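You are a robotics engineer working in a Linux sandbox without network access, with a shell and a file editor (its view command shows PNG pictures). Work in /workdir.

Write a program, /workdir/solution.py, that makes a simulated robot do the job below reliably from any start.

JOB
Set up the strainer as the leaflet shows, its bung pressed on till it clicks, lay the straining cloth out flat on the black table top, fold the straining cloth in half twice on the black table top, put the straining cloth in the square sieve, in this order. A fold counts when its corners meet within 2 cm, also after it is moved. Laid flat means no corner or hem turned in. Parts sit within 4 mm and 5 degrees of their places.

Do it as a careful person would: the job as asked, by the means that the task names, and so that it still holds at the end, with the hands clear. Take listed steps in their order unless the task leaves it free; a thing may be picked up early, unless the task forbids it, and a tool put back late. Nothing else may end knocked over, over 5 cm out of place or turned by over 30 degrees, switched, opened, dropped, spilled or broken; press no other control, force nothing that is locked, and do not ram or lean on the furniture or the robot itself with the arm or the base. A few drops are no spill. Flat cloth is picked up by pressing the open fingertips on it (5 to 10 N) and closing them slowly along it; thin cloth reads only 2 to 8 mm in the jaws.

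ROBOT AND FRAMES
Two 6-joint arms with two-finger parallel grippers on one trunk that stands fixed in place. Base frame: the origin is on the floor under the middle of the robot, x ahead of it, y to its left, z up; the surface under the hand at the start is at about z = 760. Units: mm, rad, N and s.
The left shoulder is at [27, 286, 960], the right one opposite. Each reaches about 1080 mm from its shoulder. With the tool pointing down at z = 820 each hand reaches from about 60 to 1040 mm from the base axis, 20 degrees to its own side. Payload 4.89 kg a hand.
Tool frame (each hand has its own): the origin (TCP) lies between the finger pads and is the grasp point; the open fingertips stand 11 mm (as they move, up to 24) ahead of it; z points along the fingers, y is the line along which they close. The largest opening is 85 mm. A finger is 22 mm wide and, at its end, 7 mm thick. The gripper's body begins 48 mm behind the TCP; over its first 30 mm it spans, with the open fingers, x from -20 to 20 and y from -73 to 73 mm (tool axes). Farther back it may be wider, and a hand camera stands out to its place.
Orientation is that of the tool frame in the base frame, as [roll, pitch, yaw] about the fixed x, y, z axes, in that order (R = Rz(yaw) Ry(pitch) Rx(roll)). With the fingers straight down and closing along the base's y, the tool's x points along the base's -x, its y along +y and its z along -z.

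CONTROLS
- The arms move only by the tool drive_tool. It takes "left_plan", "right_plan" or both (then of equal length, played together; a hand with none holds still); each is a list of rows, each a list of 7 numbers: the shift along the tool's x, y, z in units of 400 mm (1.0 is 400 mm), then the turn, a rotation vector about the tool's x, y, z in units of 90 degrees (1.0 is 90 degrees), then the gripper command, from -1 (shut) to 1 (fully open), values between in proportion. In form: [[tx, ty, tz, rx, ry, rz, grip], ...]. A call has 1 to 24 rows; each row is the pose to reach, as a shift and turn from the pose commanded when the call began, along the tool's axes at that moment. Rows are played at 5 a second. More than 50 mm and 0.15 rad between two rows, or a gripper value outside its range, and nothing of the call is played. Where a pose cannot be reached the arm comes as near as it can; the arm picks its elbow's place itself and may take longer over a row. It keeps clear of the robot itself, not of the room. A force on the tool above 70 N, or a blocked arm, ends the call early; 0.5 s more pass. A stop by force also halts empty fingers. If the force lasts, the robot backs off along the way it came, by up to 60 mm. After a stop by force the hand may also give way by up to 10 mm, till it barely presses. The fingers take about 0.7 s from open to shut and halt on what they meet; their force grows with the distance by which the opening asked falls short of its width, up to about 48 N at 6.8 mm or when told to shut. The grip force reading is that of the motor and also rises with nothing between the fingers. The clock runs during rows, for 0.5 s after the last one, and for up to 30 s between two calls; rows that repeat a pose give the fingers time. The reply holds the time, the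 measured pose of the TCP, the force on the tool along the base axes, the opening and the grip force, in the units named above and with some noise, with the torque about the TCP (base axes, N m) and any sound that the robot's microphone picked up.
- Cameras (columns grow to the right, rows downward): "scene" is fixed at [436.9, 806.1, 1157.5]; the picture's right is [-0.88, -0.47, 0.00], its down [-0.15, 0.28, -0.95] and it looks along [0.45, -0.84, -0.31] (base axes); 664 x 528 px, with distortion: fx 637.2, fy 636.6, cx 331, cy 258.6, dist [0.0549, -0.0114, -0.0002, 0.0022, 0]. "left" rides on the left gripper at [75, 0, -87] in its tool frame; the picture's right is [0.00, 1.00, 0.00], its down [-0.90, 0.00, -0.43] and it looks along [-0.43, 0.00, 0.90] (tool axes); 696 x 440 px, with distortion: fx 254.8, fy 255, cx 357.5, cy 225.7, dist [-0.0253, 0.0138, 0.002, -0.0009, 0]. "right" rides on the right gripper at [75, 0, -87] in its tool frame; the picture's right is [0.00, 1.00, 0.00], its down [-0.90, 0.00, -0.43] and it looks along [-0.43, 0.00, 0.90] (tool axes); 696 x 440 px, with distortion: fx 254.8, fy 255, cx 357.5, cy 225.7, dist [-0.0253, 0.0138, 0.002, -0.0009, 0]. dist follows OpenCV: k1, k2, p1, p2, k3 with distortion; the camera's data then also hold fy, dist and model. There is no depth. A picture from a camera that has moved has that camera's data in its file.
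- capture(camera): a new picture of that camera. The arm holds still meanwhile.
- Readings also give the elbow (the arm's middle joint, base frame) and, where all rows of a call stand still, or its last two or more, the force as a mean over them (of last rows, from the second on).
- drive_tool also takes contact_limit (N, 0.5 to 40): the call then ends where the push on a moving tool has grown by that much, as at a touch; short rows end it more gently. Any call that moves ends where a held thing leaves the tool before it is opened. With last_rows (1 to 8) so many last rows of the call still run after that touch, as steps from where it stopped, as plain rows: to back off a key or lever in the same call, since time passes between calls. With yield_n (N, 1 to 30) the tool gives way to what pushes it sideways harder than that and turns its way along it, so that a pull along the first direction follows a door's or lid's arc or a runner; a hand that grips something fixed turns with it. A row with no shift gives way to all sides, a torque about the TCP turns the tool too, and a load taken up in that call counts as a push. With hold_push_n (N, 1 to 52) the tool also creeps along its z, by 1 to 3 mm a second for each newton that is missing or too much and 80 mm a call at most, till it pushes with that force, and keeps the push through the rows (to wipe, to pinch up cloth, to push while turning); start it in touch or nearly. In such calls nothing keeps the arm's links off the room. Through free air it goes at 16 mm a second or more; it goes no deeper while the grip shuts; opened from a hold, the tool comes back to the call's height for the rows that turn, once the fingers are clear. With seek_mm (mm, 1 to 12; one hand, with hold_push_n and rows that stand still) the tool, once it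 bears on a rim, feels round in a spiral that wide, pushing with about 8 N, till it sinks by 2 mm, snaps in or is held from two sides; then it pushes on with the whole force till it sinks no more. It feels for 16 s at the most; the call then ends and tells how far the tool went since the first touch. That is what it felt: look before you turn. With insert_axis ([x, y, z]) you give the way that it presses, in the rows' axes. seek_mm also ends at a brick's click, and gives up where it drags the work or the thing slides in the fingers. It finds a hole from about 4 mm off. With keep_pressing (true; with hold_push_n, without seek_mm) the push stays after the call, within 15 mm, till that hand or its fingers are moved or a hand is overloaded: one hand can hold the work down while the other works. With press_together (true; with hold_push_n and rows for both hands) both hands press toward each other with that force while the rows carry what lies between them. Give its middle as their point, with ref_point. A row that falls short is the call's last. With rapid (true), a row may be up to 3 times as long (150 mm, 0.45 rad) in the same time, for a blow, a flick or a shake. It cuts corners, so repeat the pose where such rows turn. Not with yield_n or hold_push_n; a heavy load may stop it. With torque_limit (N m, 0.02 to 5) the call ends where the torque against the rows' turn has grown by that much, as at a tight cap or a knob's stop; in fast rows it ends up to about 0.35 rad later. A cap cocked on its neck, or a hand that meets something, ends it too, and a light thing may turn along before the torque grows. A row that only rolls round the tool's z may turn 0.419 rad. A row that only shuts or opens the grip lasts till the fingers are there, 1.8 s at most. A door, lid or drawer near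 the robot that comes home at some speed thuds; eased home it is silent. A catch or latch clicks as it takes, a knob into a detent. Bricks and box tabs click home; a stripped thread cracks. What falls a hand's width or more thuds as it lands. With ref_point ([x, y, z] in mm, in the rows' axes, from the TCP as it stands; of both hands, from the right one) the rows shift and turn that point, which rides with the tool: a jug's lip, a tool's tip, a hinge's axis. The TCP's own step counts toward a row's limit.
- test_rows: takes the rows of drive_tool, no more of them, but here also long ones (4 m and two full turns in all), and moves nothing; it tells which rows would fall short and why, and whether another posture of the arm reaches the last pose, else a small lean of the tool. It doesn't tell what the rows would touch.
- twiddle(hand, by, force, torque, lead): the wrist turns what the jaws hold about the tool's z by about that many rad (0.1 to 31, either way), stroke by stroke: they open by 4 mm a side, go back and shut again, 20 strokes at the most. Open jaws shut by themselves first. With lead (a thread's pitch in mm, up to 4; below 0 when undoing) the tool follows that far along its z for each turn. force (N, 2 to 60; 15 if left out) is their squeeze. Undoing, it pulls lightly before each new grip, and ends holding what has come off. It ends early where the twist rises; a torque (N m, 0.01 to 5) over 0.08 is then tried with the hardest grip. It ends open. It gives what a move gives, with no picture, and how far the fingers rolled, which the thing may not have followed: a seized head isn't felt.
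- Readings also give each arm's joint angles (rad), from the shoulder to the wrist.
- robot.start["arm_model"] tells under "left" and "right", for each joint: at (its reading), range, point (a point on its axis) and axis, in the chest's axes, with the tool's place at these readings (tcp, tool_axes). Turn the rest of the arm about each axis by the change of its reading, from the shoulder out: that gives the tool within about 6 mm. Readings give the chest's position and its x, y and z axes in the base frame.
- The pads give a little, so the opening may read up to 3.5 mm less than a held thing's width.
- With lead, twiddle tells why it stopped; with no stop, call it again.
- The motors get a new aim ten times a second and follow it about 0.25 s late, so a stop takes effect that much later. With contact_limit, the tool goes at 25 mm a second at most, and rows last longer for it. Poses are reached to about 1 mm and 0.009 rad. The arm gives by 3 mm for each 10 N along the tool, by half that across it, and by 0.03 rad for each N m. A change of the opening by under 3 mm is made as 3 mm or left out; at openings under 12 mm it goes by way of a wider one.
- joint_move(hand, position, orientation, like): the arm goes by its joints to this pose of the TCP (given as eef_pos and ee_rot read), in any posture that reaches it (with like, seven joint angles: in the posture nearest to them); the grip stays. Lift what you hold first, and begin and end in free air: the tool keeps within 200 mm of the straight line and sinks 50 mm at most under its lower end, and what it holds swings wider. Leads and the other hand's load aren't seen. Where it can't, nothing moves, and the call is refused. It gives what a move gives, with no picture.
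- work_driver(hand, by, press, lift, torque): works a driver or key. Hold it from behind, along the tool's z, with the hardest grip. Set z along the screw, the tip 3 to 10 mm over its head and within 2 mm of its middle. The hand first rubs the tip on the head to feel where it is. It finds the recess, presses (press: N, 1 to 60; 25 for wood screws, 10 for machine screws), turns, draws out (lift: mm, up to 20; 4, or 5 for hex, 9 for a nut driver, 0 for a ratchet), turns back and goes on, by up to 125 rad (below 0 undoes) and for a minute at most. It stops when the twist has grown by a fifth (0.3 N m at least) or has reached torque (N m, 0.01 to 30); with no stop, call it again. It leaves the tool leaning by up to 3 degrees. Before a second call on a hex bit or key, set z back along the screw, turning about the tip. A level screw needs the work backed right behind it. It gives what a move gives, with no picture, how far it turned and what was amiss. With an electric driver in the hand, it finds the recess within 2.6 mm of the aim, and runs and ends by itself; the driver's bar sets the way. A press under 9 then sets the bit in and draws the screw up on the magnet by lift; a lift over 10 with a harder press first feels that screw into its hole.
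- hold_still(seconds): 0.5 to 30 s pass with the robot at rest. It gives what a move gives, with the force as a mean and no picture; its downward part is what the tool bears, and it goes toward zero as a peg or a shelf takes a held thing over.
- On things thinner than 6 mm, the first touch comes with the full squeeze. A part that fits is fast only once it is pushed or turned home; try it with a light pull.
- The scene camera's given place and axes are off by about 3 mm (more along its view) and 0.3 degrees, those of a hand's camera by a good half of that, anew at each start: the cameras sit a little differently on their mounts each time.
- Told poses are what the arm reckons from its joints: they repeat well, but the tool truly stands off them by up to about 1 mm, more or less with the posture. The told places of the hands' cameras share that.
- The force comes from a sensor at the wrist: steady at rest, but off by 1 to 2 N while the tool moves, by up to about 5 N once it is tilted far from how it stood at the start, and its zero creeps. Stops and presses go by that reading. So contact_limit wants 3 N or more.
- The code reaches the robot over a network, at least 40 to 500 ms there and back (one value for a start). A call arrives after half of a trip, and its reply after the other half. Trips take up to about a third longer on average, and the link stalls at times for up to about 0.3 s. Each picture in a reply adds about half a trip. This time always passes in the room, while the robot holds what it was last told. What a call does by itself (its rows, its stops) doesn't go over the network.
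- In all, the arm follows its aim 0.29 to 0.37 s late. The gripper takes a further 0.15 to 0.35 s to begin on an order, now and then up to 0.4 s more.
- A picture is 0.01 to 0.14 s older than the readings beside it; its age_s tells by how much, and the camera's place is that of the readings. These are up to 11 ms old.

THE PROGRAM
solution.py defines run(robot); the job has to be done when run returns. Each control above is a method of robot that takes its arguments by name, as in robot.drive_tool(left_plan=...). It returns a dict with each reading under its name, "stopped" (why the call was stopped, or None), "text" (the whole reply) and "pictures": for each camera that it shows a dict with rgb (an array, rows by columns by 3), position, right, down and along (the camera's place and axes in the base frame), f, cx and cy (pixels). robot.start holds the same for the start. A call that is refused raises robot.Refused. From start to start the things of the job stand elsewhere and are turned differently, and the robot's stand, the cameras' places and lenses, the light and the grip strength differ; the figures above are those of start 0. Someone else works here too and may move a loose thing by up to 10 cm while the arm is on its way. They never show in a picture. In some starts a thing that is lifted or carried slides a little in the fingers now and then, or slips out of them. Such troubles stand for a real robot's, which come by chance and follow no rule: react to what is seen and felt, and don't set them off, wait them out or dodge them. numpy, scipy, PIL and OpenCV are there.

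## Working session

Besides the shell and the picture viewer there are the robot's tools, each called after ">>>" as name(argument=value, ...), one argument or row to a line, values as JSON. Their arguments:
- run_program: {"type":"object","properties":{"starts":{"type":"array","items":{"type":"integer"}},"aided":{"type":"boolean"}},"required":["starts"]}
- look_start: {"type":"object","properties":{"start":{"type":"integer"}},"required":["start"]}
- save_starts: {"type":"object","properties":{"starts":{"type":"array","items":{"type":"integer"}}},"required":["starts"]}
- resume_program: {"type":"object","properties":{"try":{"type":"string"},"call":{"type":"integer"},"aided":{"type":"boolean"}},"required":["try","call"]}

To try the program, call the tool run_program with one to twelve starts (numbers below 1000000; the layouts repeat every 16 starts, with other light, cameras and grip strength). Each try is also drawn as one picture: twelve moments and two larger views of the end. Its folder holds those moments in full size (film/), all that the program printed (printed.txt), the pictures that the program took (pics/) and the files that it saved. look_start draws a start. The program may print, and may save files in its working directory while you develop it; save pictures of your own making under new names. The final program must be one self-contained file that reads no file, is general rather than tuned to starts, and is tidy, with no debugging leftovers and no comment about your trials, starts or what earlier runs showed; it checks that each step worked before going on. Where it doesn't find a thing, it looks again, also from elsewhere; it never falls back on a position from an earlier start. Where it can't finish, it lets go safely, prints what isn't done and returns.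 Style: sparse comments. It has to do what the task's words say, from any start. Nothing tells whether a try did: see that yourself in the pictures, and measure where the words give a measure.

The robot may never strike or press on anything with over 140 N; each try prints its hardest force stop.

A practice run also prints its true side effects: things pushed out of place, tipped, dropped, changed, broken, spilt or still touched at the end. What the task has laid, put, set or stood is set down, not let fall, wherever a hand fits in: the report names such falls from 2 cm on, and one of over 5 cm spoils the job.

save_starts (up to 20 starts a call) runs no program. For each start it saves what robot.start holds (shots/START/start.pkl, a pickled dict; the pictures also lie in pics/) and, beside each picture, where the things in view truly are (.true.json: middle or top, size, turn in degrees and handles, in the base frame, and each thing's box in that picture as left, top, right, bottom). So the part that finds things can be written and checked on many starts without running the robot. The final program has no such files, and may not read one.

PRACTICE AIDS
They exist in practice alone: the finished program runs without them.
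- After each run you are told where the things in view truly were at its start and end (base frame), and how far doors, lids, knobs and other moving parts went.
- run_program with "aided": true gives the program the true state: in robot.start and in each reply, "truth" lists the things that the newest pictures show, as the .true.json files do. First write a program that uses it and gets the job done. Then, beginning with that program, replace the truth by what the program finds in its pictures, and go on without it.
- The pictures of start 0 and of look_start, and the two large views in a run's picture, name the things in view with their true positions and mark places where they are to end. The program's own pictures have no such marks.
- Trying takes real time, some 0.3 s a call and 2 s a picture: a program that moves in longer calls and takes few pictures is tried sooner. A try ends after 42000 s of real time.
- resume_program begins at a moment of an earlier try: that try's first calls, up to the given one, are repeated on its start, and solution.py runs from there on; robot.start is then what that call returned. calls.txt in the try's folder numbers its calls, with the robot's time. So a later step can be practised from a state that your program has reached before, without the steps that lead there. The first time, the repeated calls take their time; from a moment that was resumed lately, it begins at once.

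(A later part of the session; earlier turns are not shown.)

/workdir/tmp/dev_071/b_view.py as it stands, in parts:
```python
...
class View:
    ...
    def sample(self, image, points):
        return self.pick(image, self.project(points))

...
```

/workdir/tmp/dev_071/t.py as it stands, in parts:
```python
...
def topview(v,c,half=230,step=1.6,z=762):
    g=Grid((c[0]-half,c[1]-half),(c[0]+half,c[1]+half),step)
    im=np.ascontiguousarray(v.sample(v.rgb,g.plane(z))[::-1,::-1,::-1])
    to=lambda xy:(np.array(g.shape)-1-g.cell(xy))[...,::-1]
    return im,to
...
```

View /workdir/tmp/a.png

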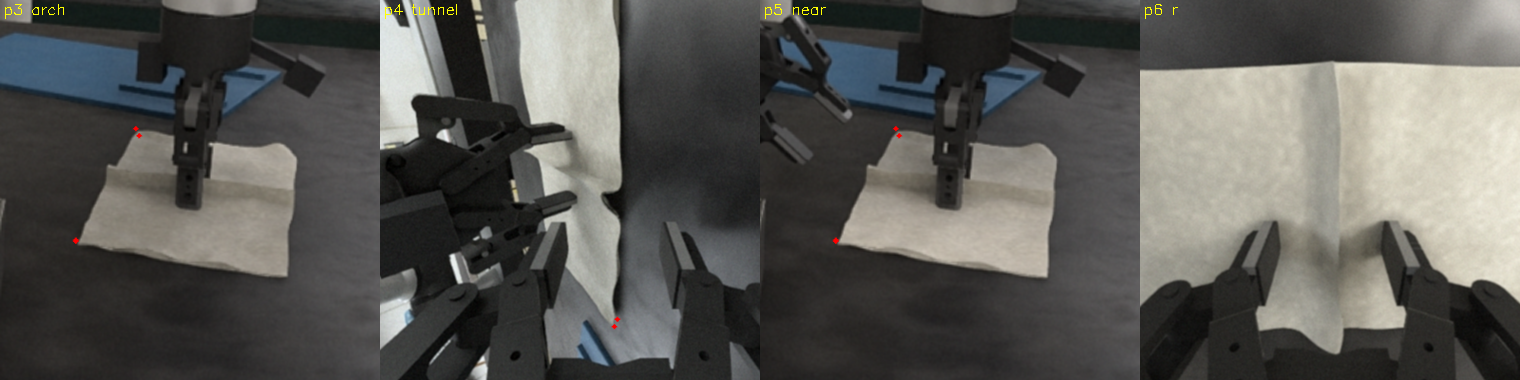

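```bash
cd /workdir; cat runs/080_start44/clock.txt | sed -n '1p;$p'; dev/py <<'E'
r=Run('080_start44');v=r[4]
g=np.stack(np.meshgrid(np.linspace(167,47,600),np.linspace(810,750,300)),-1)
P=np.dstack([np.full(g.shape[:2],604.),g[...,0],g[...,1]])
im=np.ascontiguousarray(v.sample(v.rgb,P)[...,::-1])
for y in range(50,170,10): cv2.line(im,(int((167-y)*5),290),(int((167-y)*5),300),(0,255,255))
for z in range(750,811,10): cv2.line(im,(0,int((810-z)*5)),(10,int((810-z)*5)),(0,255,255))
v=r[6];im2,to=topview(v,(560,107),75,0.5,z=762)
cv2.imwrite('/workdir/tmp/a.png',np.hstack([im,im2[:300]]))
E
```

```text
2 784.1 1798853047.5841014    truth
15 806.2 1798853119.9792342 Traceback (most rece
```

View /workdir/tmp/a.png

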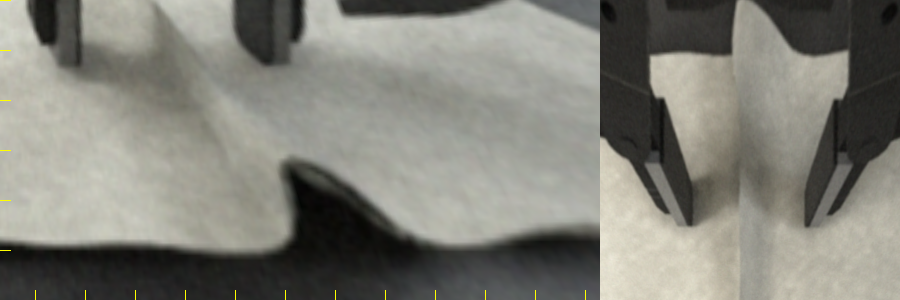

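```bash
cd /workdir; wc -l dev/*.py
```

```text
    99 dev/a_head.py
   193 dev/b_view.py
    81 dev/base0.py
   283 dev/c_parts.py
    36 dev/cam0.py
    32 dev/chain.py
   119 dev/d_table.py
   237 dev/e_arms.py
   154 dev/exp1.py
   741 dev/f_strainer.py
     5 dev/final.py
    21 dev/free.py
   119 dev/g_outline.py
   627 dev/h_cloth.py
    28 dev/hang.py
     4 dev/m1.py
    16 dev/m10.py
    39 dev/m11.py
    16 dev/m12.py
    36 dev/m13.py
     8 dev/m14.py
    29 dev/m15.py
    24 dev/m16.py
    27 dev/m17.py
    14 dev/m18.py
    13 dev/m2.py
    24 dev/m3.py
    45 dev/m4.py
    39 dev/m5.py
    18 dev/m6.py
    22 dev/m7.py
     2 dev/m8.py
     8 dev/m9.py
    15 dev/mont.py
    53 dev/old_exp0.py
    26 dev/st.py
    12 dev/stdata.py
   134 dev/t.py
     3 dev/v1.py
     1 dev/v2.py
     1 dev/v3.py
    32 dev/x.py
    15 dev/y_run.py
    80 dev/z_dev.py
  3531 total
```

```bash
cd /workdir; cat dev/a_head.py dev/e_arms.py
```

```text
"""Sets up the strainer, then spreads the straining cloth, folds it twice and puts it in the sieve."""
import itertools
from contextlib import suppress
from dataclasses import dataclass

import cv2
import numpy as np
from scipy import ndimage
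from scipy.optimize import least_squares
from scipy.spatial.transform import Rotation

TABLE, TABLE_DEPTH = 760.0, 800.0
HANDS = ("left", "right")
OTHER = {"left": "right", "right": "left"}
UP = np.array([0.0, 0.0, 1.0])
ARM_GAP, BODY_CLEAR = 30.0, 272.0
CAMERA_AT = np.array([75.0, 0.0, -87.0])
CAMERA_AXES = np.array([[0.0, 1.0, 0.0], [-0.9026, 0.0, -0.4305], [-0.4305, 0.0, 0.9026]])

PAN_SIDE, PAN_HEIGHT = 221.0, 60.0
NOTCHES, NOTCH_WIDTH, NOTCH_FLOOR = (-70.0, 0.0, 70.0), 13.4, 38.0
NIPPLE_TOP = 19.0
BAR_LENGTH, BAR_WIDTH, BAR_HEIGHT, HEAD_LENGTH, HEAD_WIDTH = 241.0, 11.0, 10.5, 8.0, 20.0
SIEVE_SIDE, SIEVE_HEIGHT, SIEVE_WALL, SIEVE_BITE = 208.0, 36.0, 4.0, 20.0
CLOTH_SIDE, CLOTH_HEAP, TWO_LAYERS, CLOTH_ROUNDS = 312.0, 75.0, 2.3, 60
BUNG_SIZE, BUNG_SEAT = 24.0, 18.5
BOARD_HEIGHT, RAIL_HEIGHT = 8.0, 16.0
BAR_ON_RAILS = TABLE + RAIL_HEIGHT + BAR_HEIGHT / 2


class GiveUp(Exception):
    """The job can't go on."""


class Mishap(Exception):
    """A step went wrong; it may be tried again after a new look."""


class PanMoved(Mishap):
    pass


class Slipped(Mishap):
    pass


# ---------------------------------------------------------------- geometry

def wrap(a, period=2 * np.pi):
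    return (a + period / 2) % period - period / 2


def unit(v):
    return np.asarray(v, float) / max(np.linalg.norm(v), 1e-9)


def norm(v):
    return float(np.linalg.norm(v))


def bearing(v):
    return float(np.arctan2(v[1], v[0]))


def toward(a):
    return np.array([np.cos(a), np.sin(a), 0.0])


def at(xy, z):
    return np.array([xy[0], xy[1], z], float)


def turn(rotvec):
    return Rotation.from_rotvec(rotvec).as_matrix()


def down(heading=0.0, lean=0.0, roll=0.0):
    """Fingers down with the camera behind them as seen along the heading.

    lean points the fingers along the heading, roll points them to its left."""
    return turn(UP * heading) @ turn([roll, 0, 0]) @ turn([0, -lean, 0]) @ np.diag([-1.0, 1.0, -1.0])


def heading_of(R):
    return bearing(R[:, 1]) - np.pi / 2


def tip_length(opening):
    return float(np.interp(opening, [0, 20, 40, 60, 85], [24.2, 24.2, 22.7, 19.0, 11.0]))


def square(centre, yaw, side, other=None):
    half = np.array([[1, 1], [-1, 1], [-1, -1], [1, -1]]) * [side / 2, (other or side) / 2]
    return np.asarray(centre, float)[:2] + half @ turn(UP * yaw)[:2, :2].T


def box_corners(x, y, z):
    return np.array([[a, b, c] for a in x for b in y for c in z], float)


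# ---------------------------------------------------------------- the arms

def gripper_points(opening):
    """Points on the skin of the gripper and its camera, in the tool's frame."""
    w, tip = opening / 2, tip_length(opening)
    layers = [(tip, 11, w, w + 7), (tip - 22, 12, w, w + 14), (tip - 44, 16, w, w + 26), (tip - 62, 20, 0, max(w + 31, 52))]
    points = [[x, s * y, z] for z, half, inner, outer in layers for s in (-1, 1)
              for x in (-half, 0, half) for y in np.linspace(inner, outer, 3)]
    ring = np.array([toward(a) for a in np.arange(12) * np.pi / 6])
    camera = box_corners((50, 75, 98), (-24, 0, 24), (-72, -115))
    return np.vstack([points, ring * 44 - UP * 75, ring * 46 - UP * 140, ring * 62 - UP * 200, camera])


class Arms:
    def __init__(self, robot, table):
        self.robot, self.table = robot, table
        self.now = robot.start
        self.asked = {h: 85.0 if self.width(h) > 83 else self.width(h) for h in HANDS}
        self.mount = {h: np.zeros(6) for h in HANDS}
        self.load = {h: np.zeros((0, 3)) for h in HANDS}
        self.sounds = ""
        chest = np.array(robot.start["chest position"], float)
        self.base = {h: chest + robot.start["arm_model"][h]["point"][0] for h in HANDS}

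    def pos(self, hand):
        return np.array(self.now[hand + "_eef_pos"], float)

    def rot(self, hand):
        return Rotation.from_euler("xyz", self.now[hand + "_ee_rot"]).as_matrix()

    def width(self, hand):
        return self.now[hand + "_gripper_width"]

    def holds(self, hand):
        squeezes = self.asked[hand] == 0 or self.now[hand + "_grasp_force"] > 8
        return squeezes and self.width(hand) > self.asked[hand] + 0.4

    def tip(self, hand):
        return self.pos(hand) + self.rot(hand)[:, 2] * tip_length(self.width(hand))

    def force(self, hand):
        return np.array(self.now[hand + "_ft_force"], float)

    def torque(self, hand):
        return np.array(self.now[hand + "_wrist_torque"], float)

    def look(self, camera):
        pic = self.robot.capture(camera=camera)["pictures"][camera]
        return View(pic, self.width(camera), self.mount[camera]) if camera in HANDS else View(pic)

    def rest(self, seconds=0.5):
        self.now = self.robot.hold_still(seconds=seconds)

    def azimuth(self, hand, p, R):
        """The direction of the arm's plane."""
        wrist = p - 242 * R[:, 2] - self.base[hand]
        aside = np.arcsin(min(133 / max(norm(wrist[:2]), 1), 1))
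        return bearing(wrist) + (aside if hand == "left" else -aside)

    def slack(self, hand, p, R):
        """How many mm, roughly, the pose lies within the arm's reach; below 0 if outside."""
        wrist = p - 242 * R[:, 2] - self.base[hand]
        azimuth = self.azimuth(hand, p, R)
        out, across = toward(azimuth), toward(azimuth + np.pi / 2)
        elbow_side = wrist - 100 * unit(np.cross(R[:, 2], across))
        span = np.hypot(elbow_side @ out, elbow_side[2])
        twist = abs(wrap(heading_of(R) - azimuth))
        return min(803 - span, span - 200, norm(wrist[:2]) - BODY_CLEAR, 400 * (2.9 - twist))

    def balls(self, hand, p, R):
        """The hand, wrist and forearm as balls: x, y, z and radius."""
        azimuth = self.azimuth(hand, p, R)
        out, across = toward(azimuth), toward(azimuth + np.pi / 2)
        wrist = p - 242 * R[:, 2]
        link = wrist - 104 * unit(np.cross(R[:, 2], across))
        cuff = link + across * (135 if hand == "left" else -135)
        reach = cuff - self.base[hand]
        rise = np.arctan2(reach[2], reach @ out) + np.arccos(min((norm(reach) ** 2 + 26961) / (850 * norm(reach)), 1))
        elbow = self.base[hand] + 425 * (out * np.cos(rise) + UP * np.sin(rise))
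        camera = p + R @ CAMERA_AT
        parts = [(p + R @ [0, 22, 0], p + R @ [0, -22, 0], 14), (p + R @ [0, 48, -55], p + R @ [0, -48, -55], 26),
                 (camera, camera, 24), (p - 95 * R[:, 2], wrist - 20 * R[:, 2], 43),
                 (wrist, link, 45), (link, cuff, 45), (cuff, elbow, 46)]
        return np.vstack([np.linspace(np.r_[a, r], np.r_[b, r], int(norm(b - a) / 25) + 2) for a, b, r in parts])

    def gap(self, poses):
        """The least distance between the arms; a hand without a pose stays where it is."""
        a, b = (self.balls(h, *poses.get(h, (self.pos(h), self.rot(h)))[:2]) for h in HANDS)
        return float((np.linalg.norm(a[:, None, :3] - b[:, :3], axis=2) - a[:, None, 3] - b[:, 3]).min())

    def least_gap(self, paths):
        return min(self.gap(dict(zip(paths, poses))) for poses in zip(*paths.values()))

    def clearance(self, p, R, points, heights):
        world = p + points @ R.T
        return float((world[:, 2] - self.table.grid.value(heights, world, TABLE)).min())

    def plans(self, paths):
        plans = {}
        for hand, path in paths.items():
            p0, R0, rotvec, rows = self.pos(hand), self.rot(hand), np.zeros(3), []
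            for p, R, opening in path:
                short = Rotation.from_matrix(R0.T @ R).as_rotvec()
                rotvec = min((short, short - 2 * np.pi * unit(short)), key=lambda v, last=rotvec: norm(v - last))
                rows.append(np.r_[R0.T @ (p - p0) / 400, rotvec / (np.pi / 2), np.clip(opening / 42.5 - 1, -1, 1)].tolist())
            plans[hand + "_plan"] = rows
        return plans

    def reaches(self, ways):
        """Whether the hands can go through these waypoints together."""
        paths = self.rows(ways, 40.0, 0.16)
        if self.least_gap(paths) < min(ARM_GAP - 6, self.gap({}) - 1):
            return False
        count = max(len(path) for path in paths.values())
        picks = np.unique(np.linspace(0, count - 1, 24).round().astype(int))
        try:
            reply = self.robot.test_rows(**self.plans({h: [path[k] for k in picks] for h, path in paths.items()}))
        except self.robot.Refused:
            return False
        return "fall short" not in reply["text"]

    def play(self, paths, **options):
        """Runs lists of (position, rotation, opening). True if a touch ended them."""
        count = max(len(path) for path in paths.values())
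        for first in range(0, count, 24):
            part = {hand: [path[min(k, len(path) - 1)] for k in range(first, min(first + 24, count))]
                    for hand, path in paths.items()}
            plans = self.plans(part)
            self.asked.update({hand: rows[-1][2] for hand, rows in part.items()})
            try:
                self.now = self.robot.drive_tool(**plans, **options)
            except self.robot.Refused as refusal:
                self.rest()
                raise Mishap(f"a move was refused: {refusal}")
            self.sounds += " ".join(line for line in self.now["text"].splitlines() if line.startswith("heard"))
            why = self.now["stopped"]
            if why and ("as much as was asked" in why or "seek_mm" in options):
                return True
            if why:
                raise (Slipped if "left the tool" in why else Mishap)(why)
            for hand, path in paths.items():
                goal = path[min(first + 24, len(path)) - 1][0]
                if any(key.startswith(hand + " hand out of reach") for key in self.now) and norm(self.pos(hand) - goal) > 10:
                    raise Mishap(f"the {hand} hand can't get there")
        return False

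    def rows(self, ways, step, angle=0.13):
        """Even rows through each hand's waypoints (position, rotation, opening); None keeps a value."""
        paths = {hand: [] for hand in ways}
        last = {hand: (self.pos(hand), self.rot(hand), self.asked[hand]) for hand in ways}
        for stage in zip(*ways.values()):
            legs, count = {}, 1
            for hand, way in zip(ways, stage):
                p0, R0, _ = last[hand]
                way = (*way, None, None)[:3]
                p, R, opening = (old if new is None else new for old, new in zip(last[hand], way))
                p = np.asarray(p, float)
                a0, a1 = self.azimuth(hand, p0, R0), self.azimuth(hand, p, R)
                swing = wrap(heading_of(R) - a1) - wrap(heading_of(R0) - a0) + wrap(a1 - a0)
                tilt = Rotation.from_matrix(R0.T @ turn(-UP * swing) @ R).as_rotvec()
                legs[hand], last[hand] = (p0, R0, p, swing, tilt, opening), (p, R, opening)
                count = max(count, norm(p - p0) / step, np.hypot(swing, norm(tilt)) / angle)
            count = int(np.ceil(count))
            for hand, (p0, R0, p, swing, tilt, opening) in legs.items():
                paths[hand] += [(p0 + (p - p0) * f, turn(UP * swing * f) @ R0 @ turn(tilt * f), opening)
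                                for f in np.arange(1, count + 1) / count]
        return paths

    def move_all(self, ways, step=44.0, **options):
        return self.play(self.rows(ways, step), **options)

    def move(self, hand, p=None, R=None, opening=None, step=44.0, **options):
        return self.move_all({hand: [(p, R, opening)]}, step, **options)

    def settle(self, hand, p, R):
        for _ in range(3):
            if norm(self.pos(hand) - p) < 0.45 and Rotation.from_matrix(R.T @ self.rot(hand)).magnitude() < 0.0025:
                return
            self.move(hand, p, R)

    def jaws(self, hand, opening):
        self.play({hand: [(self.pos(hand), self.rot(hand), opening)] * 3})

    def route(self, hand, p, R, opening=None, margin=18.0):
        """Waypoints up, across at the least height that clears everything, and down."""
        p0, R0 = self.pos(hand), self.rot(hand)
        opening = self.asked[hand] if opening is None else opening
        points = np.vstack([gripper_points(max(opening, self.width(hand))), self.load[hand]])
        heights = self.table.heights(margin=12)
        level = self.rows({hand: [(at(p, p0[2]), R)]}, 20.0)[hand]
        z = p0[2] + margin - min(self.clearance(q, Q, points, heights) for q, Q, _ in level + [(p0, R0, 0)])
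        if z <= min(p0[2], p[2]):
            return [(p0, R0), (p, R, opening), (p,)]
        return [(at(p0, max(z, p0[2])), R0), (at(p, max(z, p[2])), R, opening), (p,)]

    def travel(self, hand, p, R, opening=None, step=44.0):
        self.give_way(OTHER[hand], p)
        self.move_all({hand: self.route(hand, p, R, opening)}, step)
        if norm(self.pos(hand) - p) > 4:
            self.move(hand, p, R, step=step)
        if norm(self.pos(hand) - p) > 8:
            raise Mishap(f"the {hand} hand doesn't get to its place")

    def home(self, hand):
        return at(self.base[hand] + [380, 40 if hand == "left" else -40, 0], TABLE + 270), down()

    def park(self, hand):
        if norm(self.pos(hand) - self.home(hand)[0]) > 20:
            self.move_all({hand: self.route(hand, *self.home(hand), margin=40)})

    def give_way(self, hand, p):
        """Parks an idle hand that is near where the other one is going."""
        side = 1 if hand == "left" else -1
        inner = min(side * self.pos(hand)[1], side * self.base[hand][1])
        if not self.holds(hand) and inner - max(side * p[1], side * self.pos(OTHER[hand])[1]) < 330:
            self.park(hand)

    def eye_pose(self, hand, target, heading, height, ahead, lean=0.0):
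        """A pose with the camera so far over and behind the target, or as near to that as is safe."""
        heights, points = self.table.heights(margin=12), gripper_points(85)
        inward = unit(at(self.base[hand] - target, 0))
        for back in np.arange(0, 260, 15.0):
            R = down(heading, lean)
            p = target + UP * height - toward(heading) * ahead + inward * back - R @ CAMERA_AT
            if self.slack(hand, p, R) > 0 and self.clearance(p, R, points, heights) > 25:
                return p, R
        return None

    def inspect(self, hand, target, heading, height, ahead, opening=85.0):
        for change in (0, 0.5, -0.5, 1.0, -1.0, np.pi):
            pose = self.eye_pose(hand, np.asarray(target, float)[:3], heading + change, height, ahead)
            if pose is not None:
                self.travel(hand, *pose, opening)
                return self.look(hand)
        raise Mishap(f"the {hand} hand can't look there")
```

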